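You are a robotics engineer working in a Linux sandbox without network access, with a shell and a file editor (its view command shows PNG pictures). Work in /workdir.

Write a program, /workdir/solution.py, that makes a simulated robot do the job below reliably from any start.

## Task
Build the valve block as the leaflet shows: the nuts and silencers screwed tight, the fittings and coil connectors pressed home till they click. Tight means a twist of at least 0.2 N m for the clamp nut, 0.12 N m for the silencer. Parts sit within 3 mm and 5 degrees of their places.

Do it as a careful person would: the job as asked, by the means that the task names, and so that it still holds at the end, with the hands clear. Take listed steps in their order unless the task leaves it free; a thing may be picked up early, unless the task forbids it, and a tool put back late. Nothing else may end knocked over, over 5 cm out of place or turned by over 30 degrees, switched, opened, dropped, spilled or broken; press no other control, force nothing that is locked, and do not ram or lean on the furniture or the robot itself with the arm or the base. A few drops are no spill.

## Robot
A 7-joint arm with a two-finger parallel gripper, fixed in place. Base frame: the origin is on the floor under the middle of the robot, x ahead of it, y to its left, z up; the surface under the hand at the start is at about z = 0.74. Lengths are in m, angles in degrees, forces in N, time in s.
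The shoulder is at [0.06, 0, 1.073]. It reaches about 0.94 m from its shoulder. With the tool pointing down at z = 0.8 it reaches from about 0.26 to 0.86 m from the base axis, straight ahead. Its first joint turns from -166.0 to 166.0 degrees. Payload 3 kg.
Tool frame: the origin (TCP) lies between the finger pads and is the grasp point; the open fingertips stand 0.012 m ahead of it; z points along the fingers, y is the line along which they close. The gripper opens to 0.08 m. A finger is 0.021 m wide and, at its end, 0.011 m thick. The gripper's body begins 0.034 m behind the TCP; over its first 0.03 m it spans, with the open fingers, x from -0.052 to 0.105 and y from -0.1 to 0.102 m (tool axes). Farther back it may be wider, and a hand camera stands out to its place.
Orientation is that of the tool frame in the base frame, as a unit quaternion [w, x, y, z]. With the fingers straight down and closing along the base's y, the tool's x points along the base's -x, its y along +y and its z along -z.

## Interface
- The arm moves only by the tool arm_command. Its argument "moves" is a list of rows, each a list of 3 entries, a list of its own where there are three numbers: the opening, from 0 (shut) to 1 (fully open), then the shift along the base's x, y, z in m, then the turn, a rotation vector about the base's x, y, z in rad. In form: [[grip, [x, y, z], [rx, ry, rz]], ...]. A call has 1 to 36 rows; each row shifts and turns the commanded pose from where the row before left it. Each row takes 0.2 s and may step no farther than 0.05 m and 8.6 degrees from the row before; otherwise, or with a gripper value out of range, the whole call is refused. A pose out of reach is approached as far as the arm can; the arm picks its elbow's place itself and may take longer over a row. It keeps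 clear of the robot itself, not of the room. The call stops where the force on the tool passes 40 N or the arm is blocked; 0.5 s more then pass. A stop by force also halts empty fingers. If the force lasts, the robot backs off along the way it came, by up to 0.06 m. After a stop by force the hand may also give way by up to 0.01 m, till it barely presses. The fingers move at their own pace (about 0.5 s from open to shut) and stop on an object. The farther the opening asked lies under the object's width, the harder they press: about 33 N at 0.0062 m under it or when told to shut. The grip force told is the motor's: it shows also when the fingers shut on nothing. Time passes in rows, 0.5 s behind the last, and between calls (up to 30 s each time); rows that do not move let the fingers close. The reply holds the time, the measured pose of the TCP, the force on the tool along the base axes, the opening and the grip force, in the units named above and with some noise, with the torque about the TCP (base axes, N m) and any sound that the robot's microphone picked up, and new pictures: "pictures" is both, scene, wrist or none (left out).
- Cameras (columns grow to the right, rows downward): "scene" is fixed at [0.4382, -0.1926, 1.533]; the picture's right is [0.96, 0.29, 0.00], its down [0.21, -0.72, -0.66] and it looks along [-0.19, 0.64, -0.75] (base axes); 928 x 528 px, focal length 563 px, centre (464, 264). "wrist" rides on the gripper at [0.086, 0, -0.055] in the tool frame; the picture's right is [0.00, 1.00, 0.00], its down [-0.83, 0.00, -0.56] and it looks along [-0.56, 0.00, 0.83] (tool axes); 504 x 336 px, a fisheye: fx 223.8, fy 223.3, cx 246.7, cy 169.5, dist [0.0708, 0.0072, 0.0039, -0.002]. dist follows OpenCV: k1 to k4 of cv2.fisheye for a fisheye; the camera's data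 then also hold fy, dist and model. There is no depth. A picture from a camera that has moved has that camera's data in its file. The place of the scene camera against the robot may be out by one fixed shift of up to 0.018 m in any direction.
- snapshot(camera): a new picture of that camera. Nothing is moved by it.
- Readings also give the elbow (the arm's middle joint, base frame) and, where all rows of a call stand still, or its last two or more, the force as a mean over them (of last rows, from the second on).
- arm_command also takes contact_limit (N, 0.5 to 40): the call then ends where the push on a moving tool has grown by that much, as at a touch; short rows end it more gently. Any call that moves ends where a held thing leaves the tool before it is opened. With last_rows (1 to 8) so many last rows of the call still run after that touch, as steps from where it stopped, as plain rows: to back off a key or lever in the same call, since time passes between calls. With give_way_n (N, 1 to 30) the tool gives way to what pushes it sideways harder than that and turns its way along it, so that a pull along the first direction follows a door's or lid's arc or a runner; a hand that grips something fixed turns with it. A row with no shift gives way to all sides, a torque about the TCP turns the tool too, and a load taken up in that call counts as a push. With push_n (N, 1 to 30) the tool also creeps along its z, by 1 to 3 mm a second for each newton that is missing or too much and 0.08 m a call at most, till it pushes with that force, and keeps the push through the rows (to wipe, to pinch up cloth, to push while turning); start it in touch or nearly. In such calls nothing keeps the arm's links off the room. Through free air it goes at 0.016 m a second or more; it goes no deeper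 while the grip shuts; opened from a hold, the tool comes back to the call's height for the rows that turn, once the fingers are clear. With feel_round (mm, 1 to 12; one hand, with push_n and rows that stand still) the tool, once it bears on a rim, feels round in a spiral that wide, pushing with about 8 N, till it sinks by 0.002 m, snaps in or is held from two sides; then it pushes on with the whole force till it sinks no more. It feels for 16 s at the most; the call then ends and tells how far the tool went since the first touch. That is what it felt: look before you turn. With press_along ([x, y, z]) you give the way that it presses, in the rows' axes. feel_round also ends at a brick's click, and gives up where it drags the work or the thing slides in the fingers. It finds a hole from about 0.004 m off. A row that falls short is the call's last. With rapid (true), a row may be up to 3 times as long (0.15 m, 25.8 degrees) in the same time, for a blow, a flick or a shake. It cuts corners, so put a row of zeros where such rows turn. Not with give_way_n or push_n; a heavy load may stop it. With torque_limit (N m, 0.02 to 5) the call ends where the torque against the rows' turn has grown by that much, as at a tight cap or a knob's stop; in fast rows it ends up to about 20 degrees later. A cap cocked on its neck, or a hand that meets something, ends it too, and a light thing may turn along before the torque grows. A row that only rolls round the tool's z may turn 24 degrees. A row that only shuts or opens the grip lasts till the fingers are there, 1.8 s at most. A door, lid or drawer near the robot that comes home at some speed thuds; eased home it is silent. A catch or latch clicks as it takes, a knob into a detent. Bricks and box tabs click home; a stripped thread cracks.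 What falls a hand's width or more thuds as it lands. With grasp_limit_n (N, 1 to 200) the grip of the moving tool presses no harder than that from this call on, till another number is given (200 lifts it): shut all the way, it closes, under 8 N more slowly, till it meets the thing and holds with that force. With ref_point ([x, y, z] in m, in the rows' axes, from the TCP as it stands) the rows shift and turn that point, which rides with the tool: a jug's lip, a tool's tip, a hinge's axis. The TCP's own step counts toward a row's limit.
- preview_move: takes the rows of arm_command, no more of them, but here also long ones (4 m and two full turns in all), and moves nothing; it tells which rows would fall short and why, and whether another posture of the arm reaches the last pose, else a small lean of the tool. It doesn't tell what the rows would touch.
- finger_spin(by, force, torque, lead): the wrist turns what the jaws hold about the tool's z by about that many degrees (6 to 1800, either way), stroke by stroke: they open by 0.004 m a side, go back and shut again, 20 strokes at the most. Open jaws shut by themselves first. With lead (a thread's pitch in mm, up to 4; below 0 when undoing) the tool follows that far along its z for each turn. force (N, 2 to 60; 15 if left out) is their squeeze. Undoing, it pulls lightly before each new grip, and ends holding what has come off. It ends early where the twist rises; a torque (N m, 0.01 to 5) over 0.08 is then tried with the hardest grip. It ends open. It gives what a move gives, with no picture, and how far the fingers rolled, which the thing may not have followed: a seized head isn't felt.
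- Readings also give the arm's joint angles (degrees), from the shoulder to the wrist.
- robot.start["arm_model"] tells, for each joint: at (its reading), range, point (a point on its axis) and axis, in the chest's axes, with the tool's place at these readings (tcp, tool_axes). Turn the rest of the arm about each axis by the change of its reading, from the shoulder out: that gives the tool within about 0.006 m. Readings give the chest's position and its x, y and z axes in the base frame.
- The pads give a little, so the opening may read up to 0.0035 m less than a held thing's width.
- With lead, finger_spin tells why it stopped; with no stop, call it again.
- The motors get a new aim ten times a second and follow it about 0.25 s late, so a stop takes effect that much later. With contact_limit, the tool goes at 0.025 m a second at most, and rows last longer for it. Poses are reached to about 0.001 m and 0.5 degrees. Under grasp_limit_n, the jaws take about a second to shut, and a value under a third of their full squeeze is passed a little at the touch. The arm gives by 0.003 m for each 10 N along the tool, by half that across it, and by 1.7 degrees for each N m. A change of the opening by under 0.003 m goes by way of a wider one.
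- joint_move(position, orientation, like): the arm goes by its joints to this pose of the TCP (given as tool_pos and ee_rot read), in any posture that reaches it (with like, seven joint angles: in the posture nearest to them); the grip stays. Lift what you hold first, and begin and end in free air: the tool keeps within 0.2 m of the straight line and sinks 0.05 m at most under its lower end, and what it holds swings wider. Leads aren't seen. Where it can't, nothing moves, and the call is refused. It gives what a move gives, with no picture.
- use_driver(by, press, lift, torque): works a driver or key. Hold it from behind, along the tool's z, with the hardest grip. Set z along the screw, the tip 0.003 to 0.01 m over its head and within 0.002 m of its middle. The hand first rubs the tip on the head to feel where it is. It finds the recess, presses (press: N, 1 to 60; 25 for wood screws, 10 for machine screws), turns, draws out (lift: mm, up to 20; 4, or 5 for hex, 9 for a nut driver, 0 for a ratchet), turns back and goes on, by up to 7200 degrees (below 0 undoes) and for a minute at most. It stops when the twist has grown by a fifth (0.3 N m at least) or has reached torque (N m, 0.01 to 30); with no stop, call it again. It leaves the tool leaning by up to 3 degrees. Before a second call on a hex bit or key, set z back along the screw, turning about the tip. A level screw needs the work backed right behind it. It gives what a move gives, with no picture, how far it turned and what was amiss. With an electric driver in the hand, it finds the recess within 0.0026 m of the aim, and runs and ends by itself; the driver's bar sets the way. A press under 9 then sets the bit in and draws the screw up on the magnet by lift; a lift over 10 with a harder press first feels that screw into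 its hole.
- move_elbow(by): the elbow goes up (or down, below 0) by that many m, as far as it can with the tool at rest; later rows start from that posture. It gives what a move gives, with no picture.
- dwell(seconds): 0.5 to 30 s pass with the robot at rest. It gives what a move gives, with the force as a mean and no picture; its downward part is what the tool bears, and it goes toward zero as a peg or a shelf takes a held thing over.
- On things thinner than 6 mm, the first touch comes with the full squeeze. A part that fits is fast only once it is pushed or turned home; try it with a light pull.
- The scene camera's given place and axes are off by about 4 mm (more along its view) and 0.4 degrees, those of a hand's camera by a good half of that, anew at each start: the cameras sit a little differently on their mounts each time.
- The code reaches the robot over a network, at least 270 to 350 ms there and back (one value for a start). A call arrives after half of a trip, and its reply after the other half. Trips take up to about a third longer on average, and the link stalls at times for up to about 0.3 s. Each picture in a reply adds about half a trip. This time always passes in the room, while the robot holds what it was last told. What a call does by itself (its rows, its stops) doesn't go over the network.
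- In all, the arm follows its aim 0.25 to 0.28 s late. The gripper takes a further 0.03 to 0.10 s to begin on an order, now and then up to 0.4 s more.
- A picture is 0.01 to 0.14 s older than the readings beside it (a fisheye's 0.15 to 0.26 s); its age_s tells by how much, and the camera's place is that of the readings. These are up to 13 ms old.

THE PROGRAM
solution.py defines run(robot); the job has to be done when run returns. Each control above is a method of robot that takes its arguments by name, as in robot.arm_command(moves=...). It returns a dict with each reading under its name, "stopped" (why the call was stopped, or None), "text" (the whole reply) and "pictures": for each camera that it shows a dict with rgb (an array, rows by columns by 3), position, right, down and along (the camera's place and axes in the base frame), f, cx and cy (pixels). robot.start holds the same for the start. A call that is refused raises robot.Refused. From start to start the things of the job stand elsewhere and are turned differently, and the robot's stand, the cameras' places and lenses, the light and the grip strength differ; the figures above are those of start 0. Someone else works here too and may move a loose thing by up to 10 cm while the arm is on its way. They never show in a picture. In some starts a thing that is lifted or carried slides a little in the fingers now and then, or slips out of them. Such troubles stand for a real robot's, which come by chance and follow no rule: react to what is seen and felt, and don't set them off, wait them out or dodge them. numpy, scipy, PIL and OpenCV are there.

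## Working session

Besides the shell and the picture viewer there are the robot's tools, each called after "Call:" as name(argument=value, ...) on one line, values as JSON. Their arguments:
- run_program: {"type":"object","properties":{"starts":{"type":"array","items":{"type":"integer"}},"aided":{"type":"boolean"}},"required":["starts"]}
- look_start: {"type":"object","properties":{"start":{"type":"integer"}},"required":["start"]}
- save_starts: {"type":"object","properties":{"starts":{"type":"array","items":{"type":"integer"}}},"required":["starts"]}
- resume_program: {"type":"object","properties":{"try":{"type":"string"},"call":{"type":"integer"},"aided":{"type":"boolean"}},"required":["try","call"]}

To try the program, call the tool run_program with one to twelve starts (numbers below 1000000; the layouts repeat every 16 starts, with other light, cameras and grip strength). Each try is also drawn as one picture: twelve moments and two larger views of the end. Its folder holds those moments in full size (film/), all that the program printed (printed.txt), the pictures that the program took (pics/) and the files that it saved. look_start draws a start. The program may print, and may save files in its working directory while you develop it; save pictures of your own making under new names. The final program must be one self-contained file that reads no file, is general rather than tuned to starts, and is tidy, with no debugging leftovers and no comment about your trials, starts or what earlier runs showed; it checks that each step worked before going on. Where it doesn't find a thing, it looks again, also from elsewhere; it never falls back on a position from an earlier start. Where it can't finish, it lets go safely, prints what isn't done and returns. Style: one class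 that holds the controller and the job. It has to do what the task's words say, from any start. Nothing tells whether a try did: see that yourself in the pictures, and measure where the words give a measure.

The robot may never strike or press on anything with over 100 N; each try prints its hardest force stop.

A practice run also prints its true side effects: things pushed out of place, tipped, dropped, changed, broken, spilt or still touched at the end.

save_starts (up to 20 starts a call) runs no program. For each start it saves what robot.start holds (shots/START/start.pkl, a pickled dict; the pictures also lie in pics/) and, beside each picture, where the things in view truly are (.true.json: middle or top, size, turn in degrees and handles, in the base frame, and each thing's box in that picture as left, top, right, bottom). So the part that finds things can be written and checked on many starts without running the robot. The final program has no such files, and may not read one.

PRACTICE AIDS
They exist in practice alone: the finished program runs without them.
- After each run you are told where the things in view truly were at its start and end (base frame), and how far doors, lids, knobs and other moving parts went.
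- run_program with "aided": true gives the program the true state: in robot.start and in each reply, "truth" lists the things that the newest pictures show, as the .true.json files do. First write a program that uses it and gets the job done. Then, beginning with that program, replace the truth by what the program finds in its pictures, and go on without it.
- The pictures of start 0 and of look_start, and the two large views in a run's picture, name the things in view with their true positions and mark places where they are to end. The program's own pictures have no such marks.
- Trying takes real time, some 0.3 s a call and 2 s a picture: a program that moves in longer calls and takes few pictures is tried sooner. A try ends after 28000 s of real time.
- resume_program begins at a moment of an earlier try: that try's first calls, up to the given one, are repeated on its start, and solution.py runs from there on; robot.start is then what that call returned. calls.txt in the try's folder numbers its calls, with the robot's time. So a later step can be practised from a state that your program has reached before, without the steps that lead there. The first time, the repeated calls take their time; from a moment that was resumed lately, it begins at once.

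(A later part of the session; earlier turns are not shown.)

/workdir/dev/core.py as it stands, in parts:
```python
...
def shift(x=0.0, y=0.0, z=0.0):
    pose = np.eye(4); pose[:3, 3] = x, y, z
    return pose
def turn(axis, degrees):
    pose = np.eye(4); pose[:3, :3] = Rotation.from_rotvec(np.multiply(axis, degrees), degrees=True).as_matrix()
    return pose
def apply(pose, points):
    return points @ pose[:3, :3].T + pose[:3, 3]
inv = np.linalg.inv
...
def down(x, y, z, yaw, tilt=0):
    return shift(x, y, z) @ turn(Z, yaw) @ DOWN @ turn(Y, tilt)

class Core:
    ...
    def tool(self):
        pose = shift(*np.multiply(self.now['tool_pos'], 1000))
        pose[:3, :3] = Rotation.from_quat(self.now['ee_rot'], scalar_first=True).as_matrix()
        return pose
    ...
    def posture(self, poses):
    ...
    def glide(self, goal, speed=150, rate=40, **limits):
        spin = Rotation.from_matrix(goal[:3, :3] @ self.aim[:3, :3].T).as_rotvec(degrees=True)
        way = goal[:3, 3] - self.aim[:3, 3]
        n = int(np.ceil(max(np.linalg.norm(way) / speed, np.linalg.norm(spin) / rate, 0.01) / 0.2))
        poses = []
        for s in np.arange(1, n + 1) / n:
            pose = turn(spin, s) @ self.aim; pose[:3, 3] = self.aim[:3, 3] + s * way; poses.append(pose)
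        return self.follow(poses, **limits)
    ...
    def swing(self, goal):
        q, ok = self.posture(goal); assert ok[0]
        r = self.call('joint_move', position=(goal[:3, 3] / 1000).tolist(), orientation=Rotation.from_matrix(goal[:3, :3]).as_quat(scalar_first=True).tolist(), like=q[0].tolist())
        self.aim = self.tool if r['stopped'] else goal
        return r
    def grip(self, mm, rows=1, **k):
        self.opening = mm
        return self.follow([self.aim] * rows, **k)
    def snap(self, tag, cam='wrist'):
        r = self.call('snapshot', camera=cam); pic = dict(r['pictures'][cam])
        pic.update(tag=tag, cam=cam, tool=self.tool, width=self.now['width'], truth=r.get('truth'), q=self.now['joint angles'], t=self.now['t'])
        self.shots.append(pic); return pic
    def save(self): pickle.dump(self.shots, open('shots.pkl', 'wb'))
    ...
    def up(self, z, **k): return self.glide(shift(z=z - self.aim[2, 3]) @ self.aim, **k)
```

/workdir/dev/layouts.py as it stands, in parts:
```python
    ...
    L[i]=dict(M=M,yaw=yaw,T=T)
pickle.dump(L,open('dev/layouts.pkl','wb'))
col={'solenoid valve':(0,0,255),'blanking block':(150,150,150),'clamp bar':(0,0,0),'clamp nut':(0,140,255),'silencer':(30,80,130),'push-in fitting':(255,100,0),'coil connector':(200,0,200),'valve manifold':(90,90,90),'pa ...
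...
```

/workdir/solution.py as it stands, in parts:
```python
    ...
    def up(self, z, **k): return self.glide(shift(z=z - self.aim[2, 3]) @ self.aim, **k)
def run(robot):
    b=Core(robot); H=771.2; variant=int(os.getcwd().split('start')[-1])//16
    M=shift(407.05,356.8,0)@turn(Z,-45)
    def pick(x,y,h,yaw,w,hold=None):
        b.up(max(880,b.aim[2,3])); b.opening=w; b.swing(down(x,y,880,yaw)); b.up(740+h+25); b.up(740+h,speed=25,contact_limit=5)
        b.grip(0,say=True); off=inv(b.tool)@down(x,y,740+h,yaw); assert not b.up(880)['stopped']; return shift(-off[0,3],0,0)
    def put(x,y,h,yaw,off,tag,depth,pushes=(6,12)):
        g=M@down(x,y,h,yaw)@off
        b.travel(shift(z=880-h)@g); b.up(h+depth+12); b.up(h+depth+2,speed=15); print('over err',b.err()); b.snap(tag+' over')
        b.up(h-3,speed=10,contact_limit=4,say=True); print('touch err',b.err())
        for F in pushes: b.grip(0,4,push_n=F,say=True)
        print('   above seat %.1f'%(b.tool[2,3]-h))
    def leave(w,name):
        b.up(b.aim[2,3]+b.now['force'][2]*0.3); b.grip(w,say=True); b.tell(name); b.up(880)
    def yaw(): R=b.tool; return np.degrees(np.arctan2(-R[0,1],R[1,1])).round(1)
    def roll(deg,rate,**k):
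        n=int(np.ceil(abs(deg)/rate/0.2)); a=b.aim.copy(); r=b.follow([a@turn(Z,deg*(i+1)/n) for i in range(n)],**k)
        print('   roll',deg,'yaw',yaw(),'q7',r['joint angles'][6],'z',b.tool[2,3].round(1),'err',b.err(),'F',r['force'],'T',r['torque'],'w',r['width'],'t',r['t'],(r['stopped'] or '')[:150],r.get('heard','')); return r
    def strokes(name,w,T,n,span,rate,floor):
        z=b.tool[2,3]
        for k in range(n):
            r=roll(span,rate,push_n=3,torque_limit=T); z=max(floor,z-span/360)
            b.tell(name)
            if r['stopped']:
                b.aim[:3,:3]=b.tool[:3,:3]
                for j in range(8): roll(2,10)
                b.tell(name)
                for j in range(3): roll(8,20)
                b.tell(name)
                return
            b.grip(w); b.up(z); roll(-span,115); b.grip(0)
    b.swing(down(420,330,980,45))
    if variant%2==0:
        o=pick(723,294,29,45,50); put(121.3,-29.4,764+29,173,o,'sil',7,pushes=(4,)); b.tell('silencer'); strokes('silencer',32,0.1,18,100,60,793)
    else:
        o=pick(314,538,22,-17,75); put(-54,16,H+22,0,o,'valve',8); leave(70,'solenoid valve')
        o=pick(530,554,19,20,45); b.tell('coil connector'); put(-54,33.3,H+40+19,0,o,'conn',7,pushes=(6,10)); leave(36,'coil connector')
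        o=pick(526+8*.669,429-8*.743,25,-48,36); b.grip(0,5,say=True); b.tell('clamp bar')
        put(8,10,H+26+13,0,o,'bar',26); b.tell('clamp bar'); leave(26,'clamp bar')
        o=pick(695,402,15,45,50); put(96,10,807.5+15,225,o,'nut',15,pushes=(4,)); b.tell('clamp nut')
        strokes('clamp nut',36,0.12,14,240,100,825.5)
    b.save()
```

Call:
run_program(starts=[15,79,95,63], aided=true)

```text
start 15: the program ran to its end; ended at 130 s after 89 calls; force stops 0; side effects: vb silencer is still touched; picture: runs/015_start15/film.png
truly, at the start (base frame, m): solenoid valve middle [0.314, 0.538, 0.763], turned -17.0 degrees; solenoid valve middle [0.132, 0.525, 0.763], turned 113.0 degrees; blanking block middle [0.417, 0.596, 0.753], turned -96.0 degrees; solenoid valve middle [0.58, 0.48, 0.763], turned -116.0 degrees; clamp bar middle [0.526, 0.429, 0.757], turned -48.0 degrees; clamp nut middle [0.695, 0.402, 0.748], turned 67.0 degrees; clamp nut middle [0.477, 0.164, 0.748], turned -85.0 degrees; silencer middle [0.723, 0.294, 0.763], turned 58.0 degrees; silencer middle [0.669, 0.326, 0.763], turned -102.0 degrees; push-in fitting middle [0.612, 0.311, 0.756], turned 104.0 degrees; push-in fitting middle [0.679, 0.181, 0.756], turned 160.0 degrees; push-in fitting middle [0.429, 0.454, 0.756], turned 158.0 degrees; coil connector middle [0.231, 0.506, 0.753], turned -109.0 degrees; coil connector middle [0.344, 0.653, 0.753], turned 69.0 degrees; coil connector middle [0.53, 0.554, 0.753], turned -70.0 degrees; parts holder middle [0.598, 0.201, 0.748], turned -45.0 degrees
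truly, at the end (base frame, m): solenoid valve middle [0.132, 0.525, 0.763], turned 113.0 degrees; blanking block middle [0.417, 0.596, 0.753], turned -96.0 degrees; solenoid valve middle [0.58, 0.48, 0.763], turned -116.0 degrees; clamp bar middle [0.526, 0.429, 0.757], turned -48.0 degrees; clamp nut middle [0.695, 0.402, 0.748], turned 67.0 degrees; clamp nut middle [0.477, 0.164, 0.748], turned -85.0 degrees; silencer middle [0.473, 0.251, 0.787], turned 140.0 degrees; silencer middle [0.669, 0.326, 0.763], turned -102.0 degrees; push-in fitting middle [0.612, 0.311, 0.756], turned 104.0 degrees; push-in fitting middle [0.679, 0.181, 0.756], turned 160.0 degrees; push-in fitting middle [0.429, 0.454, 0.756], turned 158.0 degrees; coil connector middle [0.53, 0.554, 0.753], turned -70.0 degrees; valve manifold middle [0.407, 0.357, 0.78], turned -45.0 degrees; parts holder middle [0.598, 0.201, 0.748], turned -45.0 degrees; wooden rest middle [0.526, 0.429, 0.746], turned -48.0 degrees; leaflet middle [0.685, 0.615, 0.873], turned -45.0 degrees
w 0.032 t 94.8  
   roll 100 yaw 28.2 q7 7.0 z 794.9 err [-0.8  0.3  0. ] F [-8.4, -2.2, 1.4] T [-0.09, 0.06, -0.03] w 0.0233 t 98.7  
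    silencer [([0.473, 0.251, 0.787], -38.0, 0)]
   roll -100 yaw 128.5 q7 -78.4 z 794.9 err [ 2.  -0.5 -0.6] F [-0.2, -0.5, -0.1] T [0.03, 0.0, -0.01] w 0.0323 t 104.3  
   roll 100 yaw 28.4 q7 6.8 z 794.8 err [-0.9  0.3  0. ] F [-8.4, -1.4, 2.3] T [0.01, 0.07, -0.01] w 0.0232 t 108.2  
    silencer [([0.473, 0.251, 0.787], -138.0, 0)]
   roll -100 yaw 128.5 q7 -79.1 z 795.4 err [2.  0.  0.2] F [0.3, -0.2, -0.3] T [0.01, -0.05, -0.04] w 0.0324 t 113.2  
## arm_command {'push_n': 3, 'torque_limit': 0.1} t: 116.8 | tool_pos: [0.4727, 0.25, 0.7948] | force: [0.0, 1.7, -0.2] | torque: [-0.01, 0.04, 0.06] | width: 0.0236 | grasp_force: 27.2 | stopped in row 8: the torque grew by the amount asked; the commanded pose is now the measured one
   roll 100 yaw 61.6 q7 -20.8 z 794.8 err [0.1 0.5 0. ] F [0.0, 1.7, -0.2] T [-0.01, 0.04, 0.06] w 0.0236 t 116.8 stopped in row 8: the torque grew by the amount asked; the commanded pose is now the measured one 
    silencer [([0.473, 0.251, 0.787], 161.0, 0)]
   roll 2 yaw 59.7 q7 -19.3 z 794.8 err [0.1 0.4 0. ] F [3.3, 3.4, 0.1] T [0.04, -0.02, 0.05] w 0.0236 t 118.3  
   roll 2 yaw 58.2 q7 -18.0 z 794.8 err [0.1 0.4 0. ] F [0.9, 2.6, 1.2] T [0.02, 0.01, 0.08] w 0.0236 t 119.3  
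   roll 2 yaw 56.1 q7 -16.3 z 794.8 err [0.1 0.4 0. ] F [0.1, 3.4, 0.1] T [0.0, 0.03, 0.12] w 0.0236 t 120.3  
   roll 2 yaw 53.7 q7 -13.9 z 794.8 err [-0.1  0.4  0. ] F [0.5, 2.5, 0.2] T [0.1, 0.05, 0.11] w 0.0236 t 121.4  
   roll 2 yaw 51.8 q7 -12.4 z 794.8 err [-0.1  0.4  0. ] F [0.3, 3.0, -0.4] T [0.0, 0.0, 0.21] w 0.0236 t 122.4  
   roll 2 yaw 50.1 q7 -10.8 z 794.8 err [-0.1  0.4  0. ] F [0.5, -0.1, 0.9] T [0.01, -0.02, 0.15] w 0.0236 t 123.5  
   roll 2 yaw 48.2 q7 -9.3 z 794.8 err [-0.2  0.3  0. ] F [-2.1, 2.3, 0.0] T [-0.02, 0.04, 0.2] w 0.0236 t 124.5  
   roll 2 yaw 46.3 q7 -7.7 z 794.8 err [-0.3  0.3  0. ] F [-0.2, 2.7, 0.4] T [0.01, -0.04, 0.18] w 0.0236 t 125.5  
    silencer [([0.473, 0.251, 0.787], 148.0, 0)]
   roll 8 yaw 37.9 q7 -0.7 z 795.0 err [-0.5  0.2  0.2] F [0.2, 1.7, -0.3] T [0.01, -0.02, 0.19] w 0.0236 t 127.2  
   roll 8 yaw 30.3 q7 5.9 z 795.0 err [-0.7  0.3  0.2] F [-3.8, 2.2, 3.3] T [0.01, -0.05, 0.25] w 0.0236 t 128.5  
   roll 8 yaw 21.7 q7 13.3 z 794.9 err [-0.8  0.5  0.1] F [-2.6, 2.6, 0.8] T [-0.03, -0.02, 0.15] w 0.0235 t 129.8  
    silencer [([0.473, 0.251, 0.787], 140.0, 0)]

start 79: the program ran to its end; ended at 174 s after 122 calls; force stops 0; side effects: none; picture: runs/015_start79/film.png
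truly, at the start (base frame, m): solenoid valve middle [0.314, 0.538, 0.763], turned -17.0 degrees; solenoid valve middle [0.132, 0.525, 0.763], turned 113.0 degrees; blanking block middle [0.417, 0.596, 0.753], turned -96.0 degrees; solenoid valve middle [0.58, 0.48, 0.763], turned -116.0 degrees; clamp bar middle [0.526, 0.429, 0.757], turned -48.0 degrees; clamp nut middle [0.695, 0.402, 0.748], turned 67.0 degrees; clamp nut middle [0.477, 0.164, 0.748], turned -85.0 degrees; silencer middle [0.723, 0.294, 0.763], turned 58.0 degrees; silencer middle [0.669, 0.326, 0.763], turned -102.0 degrees; push-in fitting middle [0.612, 0.311, 0.756], turned 104.0 degrees; push-in fitting middle [0.679, 0.181, 0.756], turned 160.0 degrees; push-in fitting middle [0.429, 0.454, 0.756], turned 158.0 degrees; coil connector middle [0.231, 0.506, 0.753], turned -109.0 degrees; coil connector middle [0.344, 0.653, 0.753], turned 69.0 degrees; coil connector middle [0.53, 0.554, 0.753], turned -70.0 degrees; parts holder middle [0.598, 0.201, 0.748], turned -45.0 degrees
truly, at the end (base frame, m): solenoid valve middle [0.314, 0.538, 0.763], turned -17.0 degrees; solenoid valve middle [0.132, 0.525, 0.763], turned 113.0 degrees; blanking block middle [0.417, 0.596, 0.753], turned -96.0 degrees; solenoid valve middle [0.58, 0.48, 0.763], turned -116.0 degrees; clamp bar middle [0.526, 0.429, 0.757], turned -48.0 degrees; clamp nut middle [0.695, 0.402, 0.748], turned 67.0 degrees; clamp nut middle [0.477, 0.164, 0.748], turned -85.0 degrees; silencer middle [0.733, 0.266, 0.752], turned 8.0 degrees; silencer middle [0.749, 0.382, 0.752], turned -44.0 degrees; push-in fitting middle [0.612, 0.311, 0.756], turned 104.0 degrees; push-in fitting middle [0.679, 0.181, 0.756], turned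 160.0 degrees; push-in fitting middle [0.429, 0.454, 0.756], turned 158.0 degrees; coil connector middle [0.231, 0.506, 0.753], turned -109.0 degrees; coil connector middle [0.344, 0.653, 0.753], turned 69.0 degrees; coil connector middle [0.53, 0.554, 0.753], turned -70.0 degrees; parts holder middle [0.598, 0.201, 0.748], turned -45.0 degrees
45.4 q7 -17.3 z 793.3 err [ 0.2 -0.1  0.3] F [0.4, -0.6, 0.2] T [0.03, -0.01, -0.01] w 0.0319 t 96.5  
   roll 100 yaw -55.1 q7 72.9 z 781.8 err [0.4 1.2 0. ] F [-0.5, 0.9, 0.2] T [-0.06, -0.02, 0.01] w 0.0 t 100.3  
    silencer []
   roll -100 yaw 45.6 q7 -17.0 z 793.5 err [-0.3  0.9  0.5] F [-0.4, 0.8, -0.6] T [-0.04, 0.01, -0.03] w 0.0322 t 104.8  
   roll 100 yaw -54.9 q7 72.6 z 781.3 err [ 0.6 -0.2  0. ] F [-0.1, -1.0, 0.4] T [0.02, 0.0, -0.03] w 0.0003 t 108.7  
    silencer [([0.733, 0.266, 0.752], 8.0, 100)]
   roll -100 yaw 45.7 q7 -17.3 z 794.1 err [0.6 0.3 1.1] F [0.8, 0.7, -0.5] T [0.0, -0.02, 0.0] w 0.032 t 113.3  
   roll 100 yaw -55.0 q7 72.7 z 782.2 err [ 0.4 -0.4 -0. ] F [0.3, -0.3, 0.1] T [0.03, 0.02, 0.06] w 0.0 t 117.1  
    silencer [([0.733, 0.266, 0.752], 8.0, 100)]
   roll -100 yaw 45.6 q7 -16.9 z 792.6 err [ 0.1 -0.2 -0.4] F [-0.2, 0.6, -0.7] T [0.04, -0.05, -0.03] w 0.032 t 121.7  
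   roll 100 yaw -55.1 q7 73.0 z 781.0 err [ 0.6 -0.3 -0. ] F [-0.7, -1.2, -0.1] T [-0.01, 0.03, -0.02] w 0.0002 t 125.5  
    silencer [([0.733, 0.266, 0.752], 8.0, 100)]
   roll -100 yaw 45.9 q7 -17.1 z 793.2 err [-0.   0.2  0.2] F [0.2, -0.2, -0.2] T [-0.02, -0.05, 0.01] w 0.032 t 130.1  
   roll 100 yaw -55.0 q7 73.0 z 781.6 err [ 0.3 -0.1  0. ] F [-0.2, 0.0, -0.4] T [-0.01, -0.01, 0.01] w 0.0 t 134.0  
    silencer [([0.733, 0.266, 0.752], 8.0, 100)]
   roll -100 yaw 45.6 q7 -17.0 z 794.2 err [0.3 0.6 1.2] F [0.3, 0.6, 0.1] T [-0.01, -0.05, -0.02] w 0.0319 t 138.7  
   roll 100 yaw -55.0 q7 73.3 z 782.2 err [0.1 0.8 0. ] F [1.0, 0.6, 1.1] T [0.0, 0.0, 0.02] w 0.0 t 142.6  
    silencer []
   roll -100 yaw 45.6 q7 -16.7 z 792.6 err [-0.1  0.9 -0.4] F [-0.3, -0.1, -0.4] T [-0.03, -0.01, 0.04] w 0.032 t 147.2  
   roll 100 yaw -54.8 q7 73.0 z 781.4 err [0.1 0.2 0. ] F [-0.3, -0.3, -0.2] T [0.02, 0.0, 0.05] w 0.0 t 151.0  
    silencer []
   roll -100 yaw 45.6 q7 -16.6 z 793.6 err [0.6 0.4 0.6] F [-1.2, 0.0, 0.3] T [-0.01, 0.04, -0.02] w 0.0318 t 155.7  
   roll 100 yaw -55.0 q7 73.4 z 782.1 err [0.7 0.2 0. ] F [-0.3, -0.7, 0.3] T [-0.02, -0.03, 0.01] w 0.0002 t 159.6  
    silencer []
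   roll -100 yaw 45.8 q7 -16.5 z 792.9 err [-0.2  0.9 -0.1] F [-1.2, -0.9, -0.3] T [0.0, -0.02, -0.03] w 0.032 t 164.2  
   roll 100 yaw -55.2 q7 73.5 z 781.8 err [-0.3  0.1 -0. ] F [-0.4, -0.8, -0.3] T [0.02, 0.03, 0.02] w 0.0 t 168.1  
    silencer []
   roll -100 yaw 45.6 q7 -16.9 z 792.5 err [-0.1  0.  -0.5] F [-0.1, 0.0, 0.0] T [0.05, 0.01, -0.01] w 0.032 t 172.7

start 95: the program ran to its end; ended at 225 s after 132 calls; force stops 0; side effects: vb nut is still touched; picture: runs/015_start95/film.png
truly, at the start (base frame, m): solenoid valve middle [0.314, 0.538, 0.763], turned -17.0 degrees; solenoid valve middle [0.132, 0.525, 0.763], turned 113.0 degrees; blanking block middle [0.417, 0.596, 0.753], turned -96.0 degrees; solenoid valve middle [0.58, 0.48, 0.763], turned -116.0 degrees; clamp bar middle [0.526, 0.429, 0.757], turned -48.0 degrees; clamp nut middle [0.695, 0.402, 0.748], turned 67.0 degrees; clamp nut middle [0.477, 0.164, 0.748], turned -85.0 degrees; silencer middle [0.723, 0.294, 0.763], turned 58.0 degrees; silencer middle [0.668, 0.326, 0.763], turned -102.0 degrees; push-in fitting middle [0.611, 0.312, 0.756], turned 104.0 degrees; push-in fitting middle [0.679, 0.181, 0.756], turned 160.0 degrees; push-in fitting middle [0.429, 0.454, 0.756], turned 158.0 degrees; coil connector middle [0.231, 0.506, 0.753], turned -109.0 degrees; coil connector middle [0.344, 0.653, 0.753], turned 69.0 degrees; coil connector middle [0.53, 0.554, 0.753], turned -70.0 degrees; valve manifold middle [0.407, 0.357, 0.78], turned -45.0 degrees
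truly, at the end (base frame, m): solenoid valve middle [0.38, 0.406, 0.794], turned -45.0 degrees; solenoid valve middle [0.132, 0.525, 0.763], turned 113.0 degrees; blanking block middle [0.417, 0.596, 0.753], turned -96.0 degrees; solenoid valve middle [0.58, 0.48, 0.763], turned -116.0 degrees; clamp bar middle [0.414, 0.363, 0.802], turned -45.0 degrees; clamp nut middle [0.481, 0.296, 0.815], turned 180.0 degrees; clamp nut middle [0.477, 0.164, 0.748], turned -85.0 degrees; silencer middle [0.723, 0.294, 0.763], turned 58.0 degrees; silencer middle [0.668, 0.326, 0.763], turned -102.0 degrees; push-in fitting middle [0.611, 0.312, 0.756], turned 104.0 degrees; push-in fitting middle [0.679, 0.181, 0.756], turned 160.0 degrees; push-in fitting middle [0.429, 0.454, 0.756], turned 158.0 degrees; coil connector middle [0.344, 0.653, 0.753], turned 69.0 degrees; coil connector middle [0.392, 0.418, 0.825], turned -135.0 degrees; valve manifold middle [0.406, 0.357, 0.78], turned -45.0 degrees; wooden rest middle [0.525, 0.428, 0.746], turned -48.0 degrees
 err [-1.   0.1  0. ] F [-3.3, 0.6, 2.2] T [-0.02, 0.01, -0.01] w 0.0266 t 187.4  
    clamp nut [([0.481, 0.296, 0.816], -44.0, 0)]
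   roll -240 yaw -179.1 q7 -123.8 z 824.6 err [ 0.2  0.  -0.9] F [-0.6, -0.4, 0.2] T [-0.01, -0.02, 0.0] w 0.0355 t 193.8  
   roll 240 yaw -60.0 q7 91.6 z 823.7 err [-1.   0.4 -0. ] F [-5.4, -1.3, 2.6] T [0.0, -0.01, -0.04] w 0.0261 t 198.8  
    clamp nut [([0.481, 0.296, 0.816], 75.0, 0)]
   roll -240 yaw -179.4 q7 -123.3 z 825.2 err [ 0.8  0.9 -0.3] F [-1.7, -0.1, -0.2] T [-0.04, -0.03, -0.04] w 0.0362 t 205.2  
## arm_command {'push_n': 3, 'torque_limit': 0.12} t: 210.5 | tool_pos: [0.4806, 0.2965, 0.8242] | force: [-1.2, 0.1, 0.2] | torque: [-0.05, -0.02, -0.05] | width: 0.026 | grasp_force: 22.8 | stopped in row 12: the torque grew by the amount asked; the commanded pose is now the measured one
   roll 240 yaw -55.5 q7 88.0 z 824.2 err [-1.2  0.5  0. ] F [-1.2, 0.1, 0.2] T [-0.05, -0.02, -0.05] w 0.026 t 210.5 stopped in row 12: the torque grew by the amount asked; the commanded pose is now the measured one 
    clamp nut [([0.481, 0.296, 0.815], -160.0, 0)]
   roll 2 yaw -56.8 q7 89.2 z 824.2 err [-1.2  0.5  0. ] F [-0.6, -0.9, 0.3] T [-0.02, 0.06, 0.11] w 0.0259 t 212.1  
   roll 2 yaw -58.9 q7 91.0 z 824.2 err [-1.1  0.6  0. ] F [1.2, 0.0, 0.3] T [-0.03, 0.0, 0.14] w 0.0259 t 213.2  
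   roll 2 yaw -60.8 q7 92.7 z 824.2 err [-1.1  0.6  0. ] F [-3.0, -2.9, 1.1] T [0.04, -0.14, 0.23] w 0.0259 t 214.2  
   roll 2 yaw -62.9 q7 94.5 z 824.2 err [-1.1  0.6  0. ] F [-0.1, 0.6, 0.1] T [-0.08, 0.0, 0.18] w 0.0259 t 215.3  
   roll 2 yaw -64.7 q7 96.2 z 824.2 err [-1.   0.6  0. ] F [0.6, 0.6, 0.9] T [-0.04, 0.06, 0.26] w 0.0259 t 216.4  
   roll 2 yaw -66.9 q7 98.1 z 824.2 err [-1.   0.6  0. ] F [1.1, 0.3, -0.4] T [0.05, -0.09, 0.21] w 0.0259 t 217.5  
   roll 2 yaw -68.6 q7 99.6 z 824.2 err [-0.9  0.6  0. ] F [0.1, 2.5, 0.0] T [0.0, -0.07, 0.28] w 0.026 t 218.6  
   roll 2 yaw -70.8 q7 101.5 z 824.2 err [-0.8  0.4  0. ] F [-1.3, 3.5, 0.8] T [0.01, 0.08, 0.22] w 0.026 t 219.7  
    clamp nut [([0.481, 0.296, 0.815], -174.0, 0)]
   roll 8 yaw -78.6 q7 108.4 z 824.2 err [-0.7  0.2  0. ] F [1.5, 0.4, 0.0] T [-0.01, -0.09, 0.34] w 0.0265 t 221.5  
   roll 8 yaw -86.8 q7 115.6 z 824.2 err [-0.5  0.1  0. ] F [-0.6, -0.2, -0.4] T [0.06, 0.04, 0.14] w 0.0269 t 222.8  
   roll 8 yaw -94.9 q7 118.9 z 824.2 err [-0.4  0.2  0. ] F [-0.6, -0.6, 0.1] T [0.02, -0.03, 0.13] w 0.0269 t 224.1  
    clamp nut [([0.481, 0.296, 0.815], 180.0, 0)]

start 63: the program ran to its end; ended at 224 s after 132 calls; force stops 0; side effects: vb nut is still touched; picture: runs/015_start63/film.png
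truly, at the start (base frame, m): solenoid valve middle [0.314, 0.538, 0.763], turned -17.0 degrees; solenoid valve middle [0.132, 0.525, 0.763], turned 113.0 degrees; blanking block middle [0.417, 0.596, 0.753], turned -96.0 degrees; solenoid valve middle [0.58, 0.48, 0.763], turned -116.0 degrees; clamp bar middle [0.526, 0.429, 0.757], turned -48.0 degrees; clamp nut middle [0.695, 0.402, 0.748], turned 67.0 degrees; clamp nut middle [0.477, 0.164, 0.748], turned -85.0 degrees; silencer middle [0.723, 0.294, 0.763], turned 58.0 degrees; silencer middle [0.668, 0.326, 0.763], turned -102.0 degrees; push-in fitting middle [0.611, 0.312, 0.756], turned 104.0 degrees; push-in fitting middle [0.679, 0.181, 0.756], turned 160.0 degrees; push-in fitting middle [0.429, 0.454, 0.756], turned 158.0 degrees; coil connector middle [0.231, 0.506, 0.753], turned -109.0 degrees; coil connector middle [0.344, 0.653, 0.753], turned 69.0 degrees; coil connector middle [0.53, 0.554, 0.753], turned -70.0 degrees; parts holder middle [0.598, 0.202, 0.748], turned -45.0 degrees
truly, at the end (base frame, m): solenoid valve middle [0.38, 0.407, 0.794], turned -45.0 degrees; solenoid valve middle [0.132, 0.525, 0.763], turned 113.0 degrees; blanking block middle [0.417, 0.596, 0.753], turned -96.0 degrees; solenoid valve middle [0.58, 0.48, 0.763], turned -116.0 degrees; clamp bar middle [0.414, 0.364, 0.802], turned -45.0 degrees; clamp nut middle [0.482, 0.296, 0.815], turned 171.0 degrees; clamp nut middle [0.477, 0.164, 0.748], turned -85.0 degrees; silencer middle [0.723, 0.294, 0.763], turned 58.0 degrees; silencer middle [0.668, 0.326, 0.763], turned -102.0 degrees; push-in fitting middle [0.611, 0.312, 0.756], turned 104.0 degrees; push-in fitting middle [0.679, 0.181, 0.756],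 turned 160.0 degrees; push-in fitting middle [0.429, 0.454, 0.756], turned 158.0 degrees; coil connector middle [0.344, 0.653, 0.753], turned 69.0 degrees; coil connector middle [0.392, 0.419, 0.825], turned -135.0 degrees; valve manifold middle [0.407, 0.357, 0.78], turned -45.0 degrees; wooden rest middle [0.526, 0.429, 0.746], turned -48.0 degrees
 err [-1.2  0.6 -0. ] F [-3.8, -0.4, 3.0] T [0.0, -0.02, -0.01] w 0.0264 t 187.8  
    clamp nut [([0.482, 0.296, 0.816], -44.0, 0)]
   roll -240 yaw -179.7 q7 -124.0 z 824.4 err [-0.2  0.4 -1.1] F [-0.2, 0.0, 0.5] T [-0.03, 0.0, 0.01] w 0.0364 t 194.1  
   roll 240 yaw -59.8 q7 91.4 z 823.8 err [-0.9  0.6  0. ] F [-3.0, -3.0, 3.5] T [0.01, -0.09, -0.01] w 0.0262 t 199.0  
    clamp nut [([0.482, 0.296, 0.816], 76.0, 0)]
   roll -240 yaw -179.5 q7 -123.0 z 824.2 err [-0.2  0.6 -1.3] F [-0.4, -0.4, 0.2] T [0.0, 0.03, 0.02] w 0.0361 t 205.3  
## arm_command {'push_n': 3, 'torque_limit': 0.12} t: 210.6 | tool_pos: [0.4816, 0.2965, 0.8236] | force: [0.1, -1.0, 0.3] | torque: [0.03, 0.04, -0.09] | width: 0.0262 | grasp_force: 38.0 | stopped in row 12: the torque grew by the amount asked; the commanded pose is now the measured one
   roll 240 yaw -55.5 q7 87.2 z 823.6 err [-0.6  0.5 -0. ] F [0.1, -1.0, 0.3] T [0.03, 0.04, -0.09] w 0.0262 t 210.6 stopped in row 12: the torque grew by the amount asked; the commanded pose is now the measured one 
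    clamp nut [([0.482, 0.296, 0.815], -160.0, 0)]
   roll 2 yaw -57.2 q7 88.7 z 823.5 err [-0.6  0.5 -0.1] F [0.1, -1.1, 0.1] T [0.03, 0.0, 0.14] w 0.0262 t 212.1  
   roll 2 yaw -59.3 q7 90.6 z 823.5 err [-0.6  0.5 -0.1] F [0.0, -1.0, -0.2] T [0.01, -0.04, 0.18] w 0.0262 t 213.1  
   roll 2 yaw -61.1 q7 92.2 z 823.5 err [-0.5  0.5 -0.1] F [0.1, 0.6, 0.3] T [-0.06, 0.01, 0.19] w 0.0262 t 214.2  
   roll 2 yaw -63.4 q7 94.2 z 823.5 err [-0.5  0.5 -0.1] F [-0.1, -0.8, 0.0] T [0.06, 0.03, 0.19] w 0.0262 t 215.2  
   roll 2 yaw -65.1 q7 95.8 z 823.5 err [-0.5  0.5 -0.1] F [0.2, -0.6, 0.6] T [0.02, -0.02, 0.15] w 0.0262 t 216.2  
   roll 2 yaw -67.2 q7 97.6 z 823.5 err [-0.5  0.5 -0.1] F [-0.1, -1.5, 0.5] T [-0.03, 0.04, 0.29] w 0.0262 t 217.3  
   roll 2 yaw -69.1 q7 99.3 z 823.5 err [-0.5  0.5 -0.1] F [0.5, -0.3, 0.0] T [-0.02, -0.02, 0.31] w 0.0262 t 218.3  
   roll 2 yaw -71.2 q7 101.2 z 823.5 err [-0.5  0.5 -0.1] F [-0.8, -0.1, 0.5] T [-0.01, -0.02, 0.29] w 0.0262 t 219.3  
    clamp nut [([0.482, 0.296, 0.815], -175.0, 0)]
   roll 8 yaw -78.7 q7 107.9 z 823.5 err [-0.5  0.5 -0.1] F [-0.4, -1.4, -0.4] T [0.09, 0.03, 0.42] w 0.0262 t 221.0  
   roll 8 yaw -86.7 q7 115.1 z 823.5 err [-0.4  0.7 -0.1] F [0.9, 1.0, 0.6] T [-0.11, -0.11, 0.45] w 0.0263 t 222.3  
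   roll 8 yaw -94.8 q7 117.5 z 823.5 err [-0.3  0.4 -0.1] F [-1.8, 1.6, -0.5] T [0.06, 0.07, 0.41] w 0.0268 t 223.6  
    clamp nut [([0.482, 0.296, 0.815], 171.0, 0)]
```

```bash
cd /workdir; cat runs/015_start79/printed.txt | cut -c1-280 | head -12; head -20 runs/015_start79/calls.txt | tr '\n' ';'; echo; cat runs/015_start15/printed.txt | cut -c1-200 | head -40; grep -n "conn\|snap" runs/015_start95/printed.txt | cut -c1-250
```

```text
## arm_command {} t: 10.7 | tool_pos: [0.7237, 0.2941, 0.7691] | force: [0.1, 0.3, -0.3] | mean force: [0.06, 0.17, -0.17] | torque: [0.04, -0.03, 0.0] | width: 0.0234 | grasp_force: 34.8
## arm_command {} t: 13.5 | tool_pos: [0.7233, 0.2938, 0.8811] | force: [-0.6, -0.3, -0.7] | torque: [0.03, -0.04, -0.01] | width: 0.0003 | grasp_force: 27.0 | stopped in row 1: the held thing left the tool; the commanded pose is now the measured one
over err [ 0.   0.1 -0.5]
## arm_command {'contact_limit': 4} t: 19.1 | tool_pos: [0.7233, 0.2939, 0.7903] | force: [-0.1, 0.0, -1.0] | torque: [0.05, 0.01, 0.0] | width: 0.0003 | grasp_force: 27.3
touch err [0.  0.1 0.3]
## arm_command {'push_n': 4} t: 20.8 | tool_pos: [0.7233, 0.2937, 0.7833] | force: [-0.8, -0.6, 0.3] | mean force: [0.05, 0.23, -0.22] | torque: [-0.01, 0.01, 0.02] | width: 0.0003 | grasp_force: 26.8
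   above seat -9.7
    silencer [([0.739, 0.276, 0.752], 43.0, 100)]
   roll 100 yaw -55.1 q7 69.8 z 773.9 err [0.6 0.6 0. ] F [-0.2, -0.6, 0.3] T [-0.03, 0.01, 0.02] w 0.0003 t 23.9  
    silencer [([0.733, 0.266, 0.752], 8.0, 100)]
   roll -100 yaw 45.3 q7 -19.7 z 792.7 err [ 0.2  0.3 -0.3] F [0.9, -0.1, 0.0] T [-0.01, 0.03, -0.05] w 0.0319 t 28.5  
   roll 100 yaw -55.4 q7 70.7 z 781.5 err [0.2 0.1 0. ] F [-0.2, 0.4, 0.0] T [0.01, -0.03, 0.01] w 0.0 t 32.3  
1 1.9 s joint_move;2 2.9 s arm_command;3 5.5 s joint_move;4 7.0 s arm_command;5 8.9 s arm_command;6 10.7 s arm_command;7 12.5 s arm_command;8 13.5 s arm_command;9 14.9 s arm_command;10 16.6 s arm_command;11 16.9 s snapshot;12 19.1 s arm_command;13 20.8 s arm_command;14 21.1 s snapshot;15 23.9 s arm_command;16 24.2 s snapshot;17 25.6 s arm_command;18 26.6 s arm_command;19 28.5 s arm_command;20 29.7 s arm_command;
## arm_command {} t: 10.2 | tool_pos: [0.7229, 0.2927, 0.7693] | force: [-0.1, 0.0, -0.7] | mean force: [-0.09, -0.01, -0.16] | torque: [-0.05, -0.02, 0.0] | width: 0.0233 | grasp_force: 28.1
over err [-0.   0.3  1.4]
## arm_command {'contact_limit': 4} t: 21.4 | tool_pos: [0.4727, 0.2498, 0.798] | force: [0.0, -0.1, 0.1] | torque: [-0.02, -0.03, 0.01] | width: 0.0233 | grasp_force: 27.8 | stopped in row 4: TOUCH
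touch err [0.1 0.3 0. ]
## arm_command {'push_n': 4} t: 23.1 | tool_pos: [0.4727, 0.2498, 0.798] | force: [-3.9, -2.7, 4.2] | mean force: [-3.03, -1.55, 3.06] | torque: [-0.04, 0.04, -0.01] | width: 0.0233 | grasp_force: 27.
   above seat 5.0
    silencer [([0.472, 0.25, 0.79], 140.0, 0)]
   roll 100 yaw 28.2 q7 0.3 z 797.8 err [-0.5  0.5  0. ] F [-5.1, 1.7, 3.2] T [0.03, 0.0, -0.01] w 0.0233 t 26.2  
    silencer [([0.472, 0.25, 0.79], 40.0, 0)]
   roll -100 yaw 128.2 q7 -84.8 z 796.7 err [ 1.7 -0.1 -1. ] F [0.6, -0.5, 0.1] T [0.0, 0.01, -0.02] w 0.0325 t 31.3  
   roll 100 yaw 28.1 q7 1.7 z 796.6 err [-1.4  0.   0. ] F [-8.1, -0.7, 3.0] T [-0.02, 0.1, 0.01] w 0.0235 t 35.3  
    silencer [([0.473, 0.25, 0.79], -60.0, 0)]
   roll -100 yaw 128.6 q7 -83.9 z 797.1 err [ 1.   0.2 -0.3] F [-1.1, 0.1, -0.1] T [-0.03, -0.05, -0.03] w 0.0326 t 40.3  
   roll 100 yaw 28.2 q7 2.5 z 796.9 err [-1.1  0.2  0. ] F [-6.1, 0.3, 2.2] T [-0.01, 0.05, -0.03] w 0.0235 t 44.2  
    silencer [([0.473, 0.25, 0.789], -159.0, 0)]
   roll -100 yaw 128.6 q7 -83.1 z 796.0 err [ 1.9  0.3 -1.2] F [1.0, -0.6, -0.4] T [0.02, 0.01, -0.01] w 0.0328 t 49.2  
   roll 100 yaw 27.8 q7 4.0 z 795.4 err [-0.8  0.8  0. ] F [-7.5, 0.6, 5.5] T [0.0, -0.02, -0.03] w 0.0234 t 53.0  
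    silencer [([0.473, 0.251, 0.789], 101.0, 0)]
   roll -100 yaw 128.6 q7 -82.2 z 796.9 err [ 2.1 -0.3  0. ] F [0.2, 1.2, -0.3] T [0.0, 0.01, 0.0] w 0.0321 t 58.4  
   roll 100 yaw 28.2 q7 4.3 z 796.2 err [-1.5  0.4  0. ] F [-9.6, -1.2, 2.7] T [0.02, 0.08, 0.03] w 0.0232 t 62.2  
    silencer [([0.473, 0.251, 0.789], 1.0, 0)]
   roll -100 yaw 128.6 q7 -81.3 z 796.8 err [ 1.5 -0.1  0.2] F [-0.2, -0.9, -0.2] T [-0.02, -0.02, -0.04] w 0.0322 t 67.2  
   roll 100 yaw 28.2 q7 5.2 z 796.3 err [-1.   0.1  0. ] F [-10.2, 0.7, 4.2] T [0.03, 0.14, -0.06] w 0.0232 t 71.2  
    silencer [([0.473, 0.251, 0.788], -99.0, 0)]
   roll -100 yaw 128.5 q7 -80.5 z 796.4 err [1.9 0.1 0.1] F [-0.4, 0.2, -1.2] T [-0.04, -0.02, 0.01] w 0.0325 t 76.2  
   roll 100 yaw 28.2 q7 5.6 z 795.8 err [-1.2  0.3  0. ] F [-8.7, -0.9, 1.4] T [-0.01, 0.12, 0.03] w 0.0234 t 80.3  
    silencer [([0.473, 0.251, 0.788], 161.0, 0)]
   roll -100 yaw 128.3 q7 -80.2 z 796.3 err [1.4 0.6 0.2] F [0.1, 0.4, 1.0] T [-0.03, -0.01, 0.0] w 0.0328 t 86.0  
   roll 100 yaw 28.2 q7 6.3 z 796.0 err [-0.8  0.4  0. ] F [-7.2, -0.7, 1.0] T [-0.06, 0.03, -0.01] w 0.0233 t 89.8  
    silencer [([0.473, 0.251, 0.788], 62.0, 0)]
   roll -100 yaw 128.7 q7 -78.9 z 795.3 err [ 2.   0.4 -0.5] F [-0.4, 0.4, 0.5] T [-0.02, 0.02, 0.01] w 0.032 t 94.8  
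   roll 100 yaw 28.2 q7 7.0 z 794.9 err [-0.8  0.3  0. ] F [-8.4, -2.2, 1.4] T [-0.09, 0.06, -0.03] w 0.0233 t 98.7  
    silencer [([0.473, 0.251, 0.787], -38.0, 0)]
   roll -100 yaw 128.5 q7 -78.4 z 794.9 err [ 2.  -0.5 -0.6] F [-0.2, -0.5, -0.1] T [0.03, 0.0, -0.01] w 0.0323 t 104.3  
   roll 100 yaw 28.4 q7 6.8 z 794.8 err [-0.9  0.3  0. ] F [-8.4, -1.4, 2.3] T [0.01, 0.07, -0.01] w 0.0232 t 108.2  
    silencer [([0.473, 0.251, 0.787], -138.0, 0)]
   roll -100 yaw 128.5 q7 -79.1 z 795.4 err [2.  0.  0.2] F [0.3, -0.2, -0.3] T [0.01, -0.05, -0.04] w 0.0324 t 113.2  
## arm_command {'push_n': 3, 'torque_limit': 0.1} t: 116.8 | tool_pos: [0.4727, 0.25, 0.7948] | force: [0.0, 1.7, -0.2] | torque: [-0.01, 0.04, 0.06] | width: 0.0236 | grasp_force: 27.2 | stopped in r
   roll 100 yaw 61.6 q7 -20.8 z 794.8 err [0.1 0.5 0. ] F [0.0, 1.7, -0.2] T [-0.01, 0.04, 0.06] w 0.0236 t 116.8 stopped in row 8: the torque grew by the amount asked; the commanded pose is now the m
    silencer [([0.473, 0.251, 0.787], 161.0, 0)]
11:    coil connector [([0.53, 0.553, 0.874], -70.0, 0)]
13:## arm_command {'contact_limit': 4} t: 51.8 | tool_pos: [0.392, 0.4187, 0.8306] | force: [-0.4, -1.0, 0.4] | torque: [0.0, 0.03, -0.03] | width: 0.0217 | grasp_force: 22.9 | heard: snap | stopped in row 6: TOUCH
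19:    coil connector [([0.392, 0.419, 0.825], -134.0, 0)]
```

```bash
cd /workdir; python3 - <<'E'
import pickle,cv2,numpy as np,glob
ims=[]
N=sorted(int(d.split('/')[-1]) for d in glob.glob('shots/*'))
for n in N[:48]:
    s=pickle.load(open(f'shots/{n}/start.pkl','rb'))
    im=cv2.resize(s['pictures']['scene']['rgb'][:,:,::-1],(310,176),interpolation=cv2.INTER_AREA); cv2.putText(im,str(n),(3,15),0,.5,(0,255,255),2); ims.append(im)
cv2.imwrite('pics/s.png',np.vstack([np.hstack(ims[k:k+6]) for k in range(0,48,6)]))
E
```

```text
(no output)
```

View /workdir/pics/s.png

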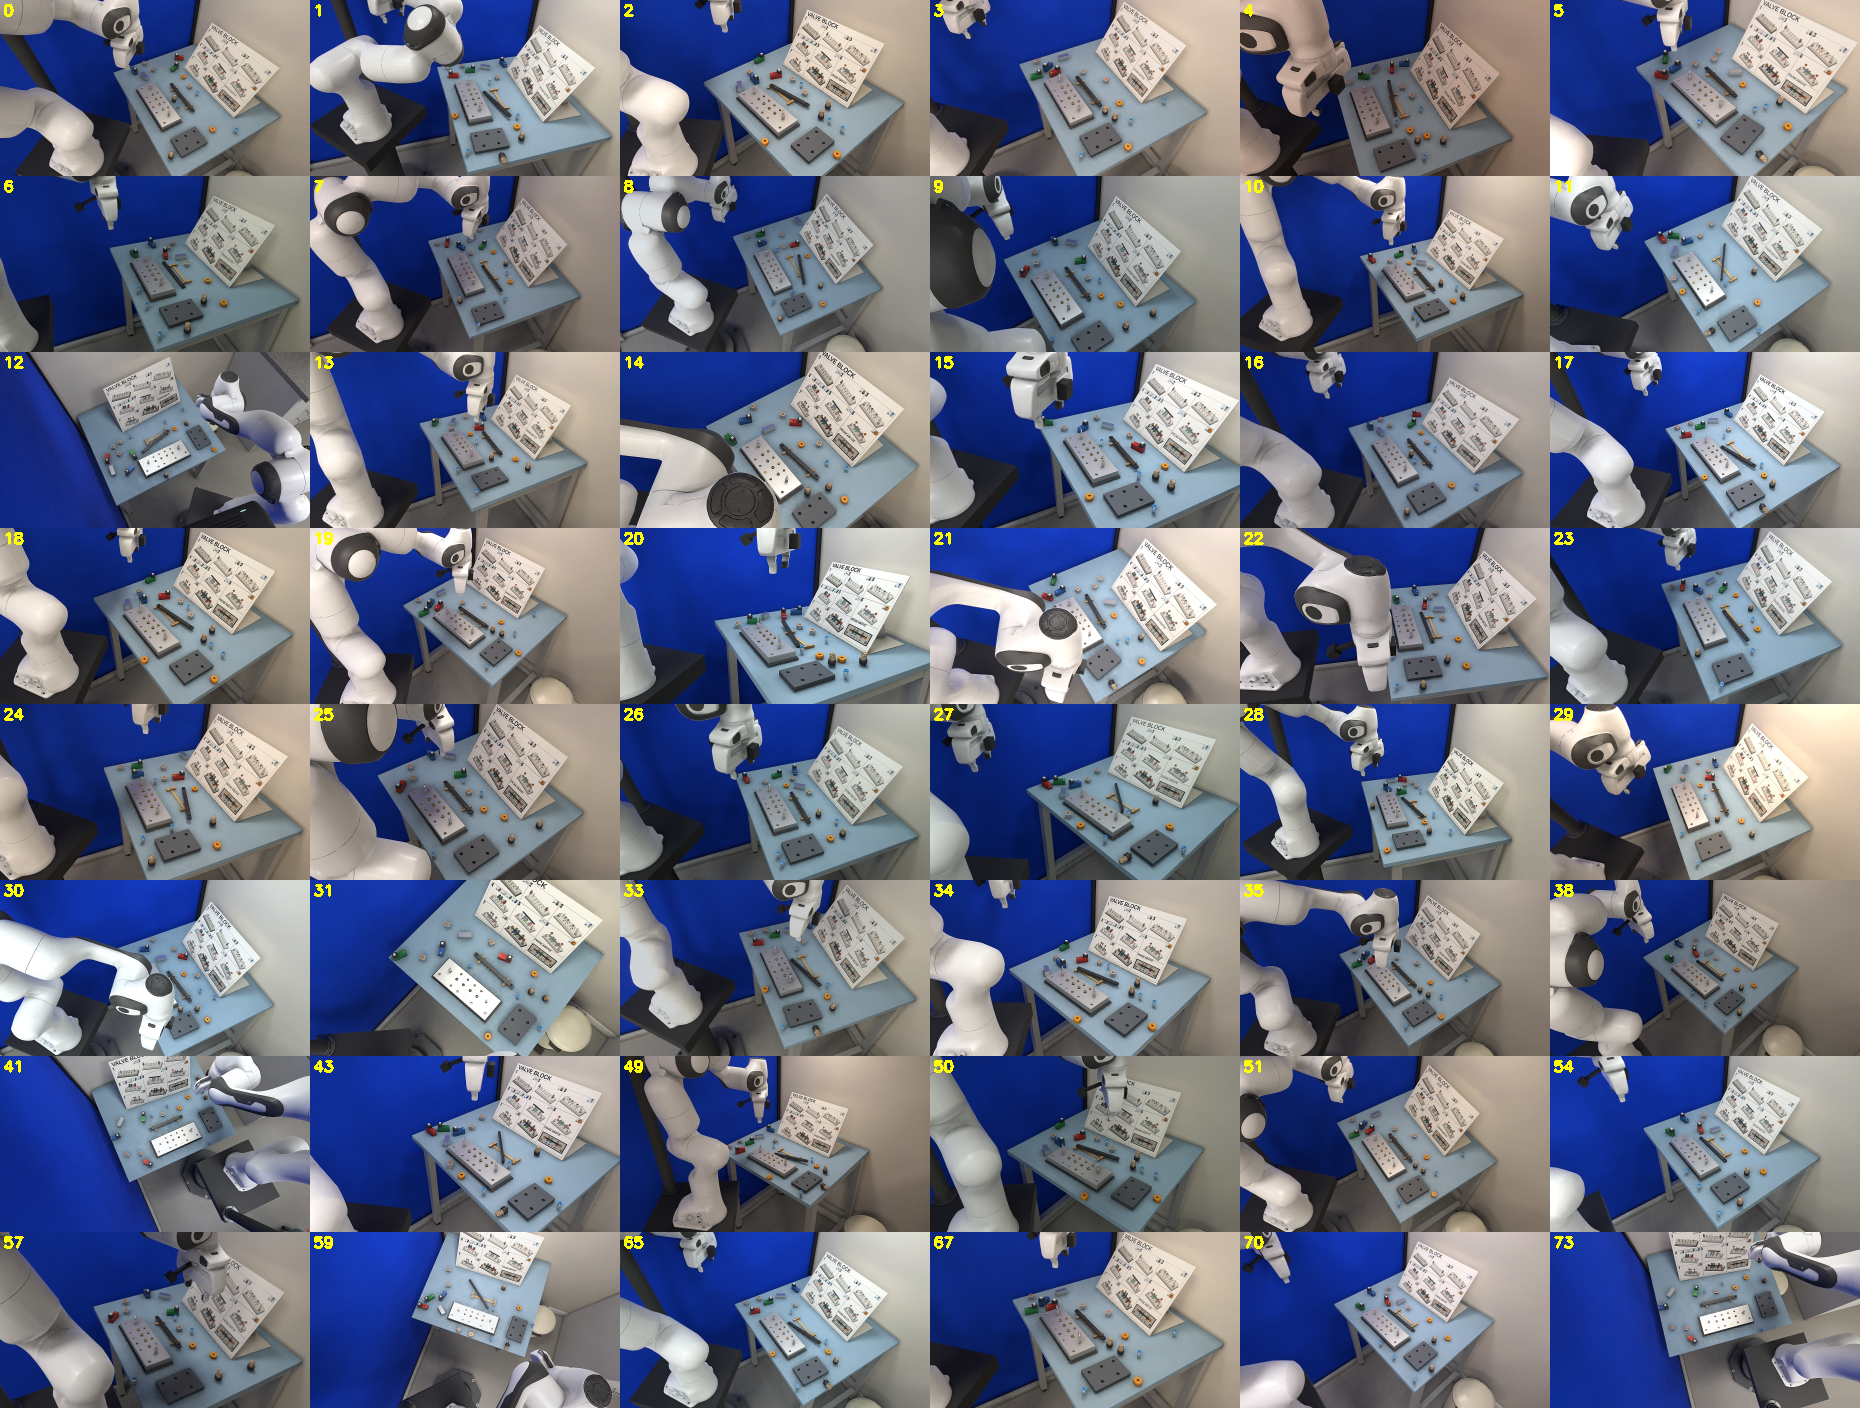

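```bash
cd /workdir; python3 - <<'E'
import pickle
L=pickle.load(open('dev/layouts.pkl','rb'))
tab={i:(round(l['M'][0]*1000,1),round(l['M'][1]*1000,1),l['yaw']) for i,l in L.items()}
tab={i:tuple(float(v) for v in t) for i,t in tab.items()}
print(tab)
open('dev/e4.py','w').write('TAB='+repr(tab)+'''
def run(robot):
    b=Core(robot); n=int(os.getcwd().split('start')[-1]); mx,my,myaw=TAB[n%16]; rng=np.random.default_rng(n)
    M=shift(mx,my,740)@turn(Z,myaw); sh=apply(inv(M),np.array([60.,0,740]))
    def az(x,y): return np.degrees(np.arctan2(y-sh[1],x-sh[0]))
    allt={}
    def view(tag,x,y,z,yaw,tilt=0):
        g=M@down(x,y,z,yaw,tilt)
        if not b.posture(g)[1][0]: print('skip',tag); return
        try: r=b.swing(g)
        except robot.Refused as e: print('refused',tag,e); return
        p=b.snap(tag); p['M']=M; return p
    for c in ('scene','wrist'):
        pic=dict(robot.start['pictures'][c]); pic.update(tag='start',cam=c,tool=b.tool,M=M,truth=robot.start['truth'],width=0.08); b.shots.append(pic)
    g=b.aim.copy(); g[:3,3]=apply(M,np.array([0,60,310.])); b.glide(g); print(b.now['joint angles']); b.snap('mid')
    def survey(t):
        view(t+'1',0,0,215,90); view(t+'2',-170,0,215,90); view(t+'4',-150,130,215,115); view(t+'5',200,130,215,70); view(t+'3',170,0,215,90)
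    survey('A'); a=az(0,0)
    view('C0',0,0,170,a); view('C1',0,30,120,a); view('C2',30,0,120,a-85); view('C3',-30,0,120,a+85); view('C4',0,60,130,a,-25); view('C5',0,-30,130,a,25)
    b.up(955); b.snap('scene','scene')
    T=[]
    for s in b.shots:
        for t in s['truth']:
            c=apply(inv(M),np.array(t['centre'])*1000)
            if t['name'] not in('valve manifold','leaflet','parts holder','wooden rest') and not any(np.linalg.norm(c-u[1])<8 for u in T): T.append((t,c))
    near=[(t,c) for t,c in T if c[0]>-230 and 300<np.linalg.norm(c[:2]-sh[:2])<760 and c[1]<235]
    for i in rng.permutation(len(near))[:5]:
        t,c=near[i]; a=az(*c[:2])+rng.uniform(-30,30); view('H '+t['name'],c[0],c[1],130,a)
    b.up(900); k=0
    for i in rng.permutation(len(near)):
        t,c=near[i]
        if k==4 or t['tilt']>10 or c[1]<-60 or c[1]>200 or c[0]>280: continue
        h={'silencer':27,'push-in fitting':26,'clamp nut':15,'clamp bar':25}.get(t['name'],21)
        if t['name']=='clamp bar': continue
        yaws=[t['yaw']-myaw+90*j for j in range(4)] if t['name'] in('solenoid valve','blanking block','coil connector') else [0,45,90,135,180]
        def free(yaw):
            loc=[(apply(turn(Z,-yaw),u-c),s) for s,u in T if s is not t]
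            if any(abs(l[0])<40 and abs(l[1])<75 for l,s in loc): return False
            ends=[c+apply(turn(Z,yaw),np.array(e)) for e in ([0,110,0],[0,-110,0],[-110,0,0],[0,55,0],[0,-55,0])]
            return all(e[1]<270 and e[0]>-350 and not(abs(e[0])<150 and abs(e[1])<65) for e in ends) and abs((yaw-az(*c[:2])+180)%360-180)<100
        yaws=[y for y in yaws if free(y)]
        if not yaws: continue
        k+=1; yaw=yaws[0]; long=t['size'][1]>0.05 and round((yaw-t['yaw']+myaw)/90)%2==0
        b.opening=75 if long else 45
        if view('H '+t['name'],c[0],c[1],130,yaw) is None: continue
        b.up(740+h+30); r=b.up(740+h,speed=25,contact_limit=4)
        if not r['stopped']:
            b.grip(0); b.up(740+h+30); b.snap('held '+t['name']); b.up(740+h+rng.uniform(55,90)); b.glide(b.aim@turn(Y,rng.uniform(0,30))@turn(X,rng.uniform(-15,15))); print('drop',t['name'],t['centre'],b.tool[2,3]); b.grip(80)
        b.up(900)
    b.opening=80; b.up(955); survey('B'); b.snap('scene','scene')
    b.save()
''')
E
cat dev/core.py dev/e4.py > solution.py
```

```text
{0: (265.0, 357.0, -45.0), 1: (336.0, 357.0, -45.0), 2: (336.0, 286.0, -45.0), 3: (371.0, 392.0, -45.0), 4: (336.1, 356.6, -45.0), 5: (336.0, 428.0, -45.0), 6: (590.0, 165.0, -90.0), 7: (265.0, 428.0, -45.0), 8: (301.0, 392.0, -45.0), 9: (340.0, 265.0, -90.0), 10: (407.0, 428.0, -45.0), 11: (371.0, 463.0, -45.0), 12: (265.0, 428.0, -45.0), 13: (265.0, 499.0, -45.0), 14: (371.1, 392.6, -45.0), 15: (407.1, 356.6, -45.0)}
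```

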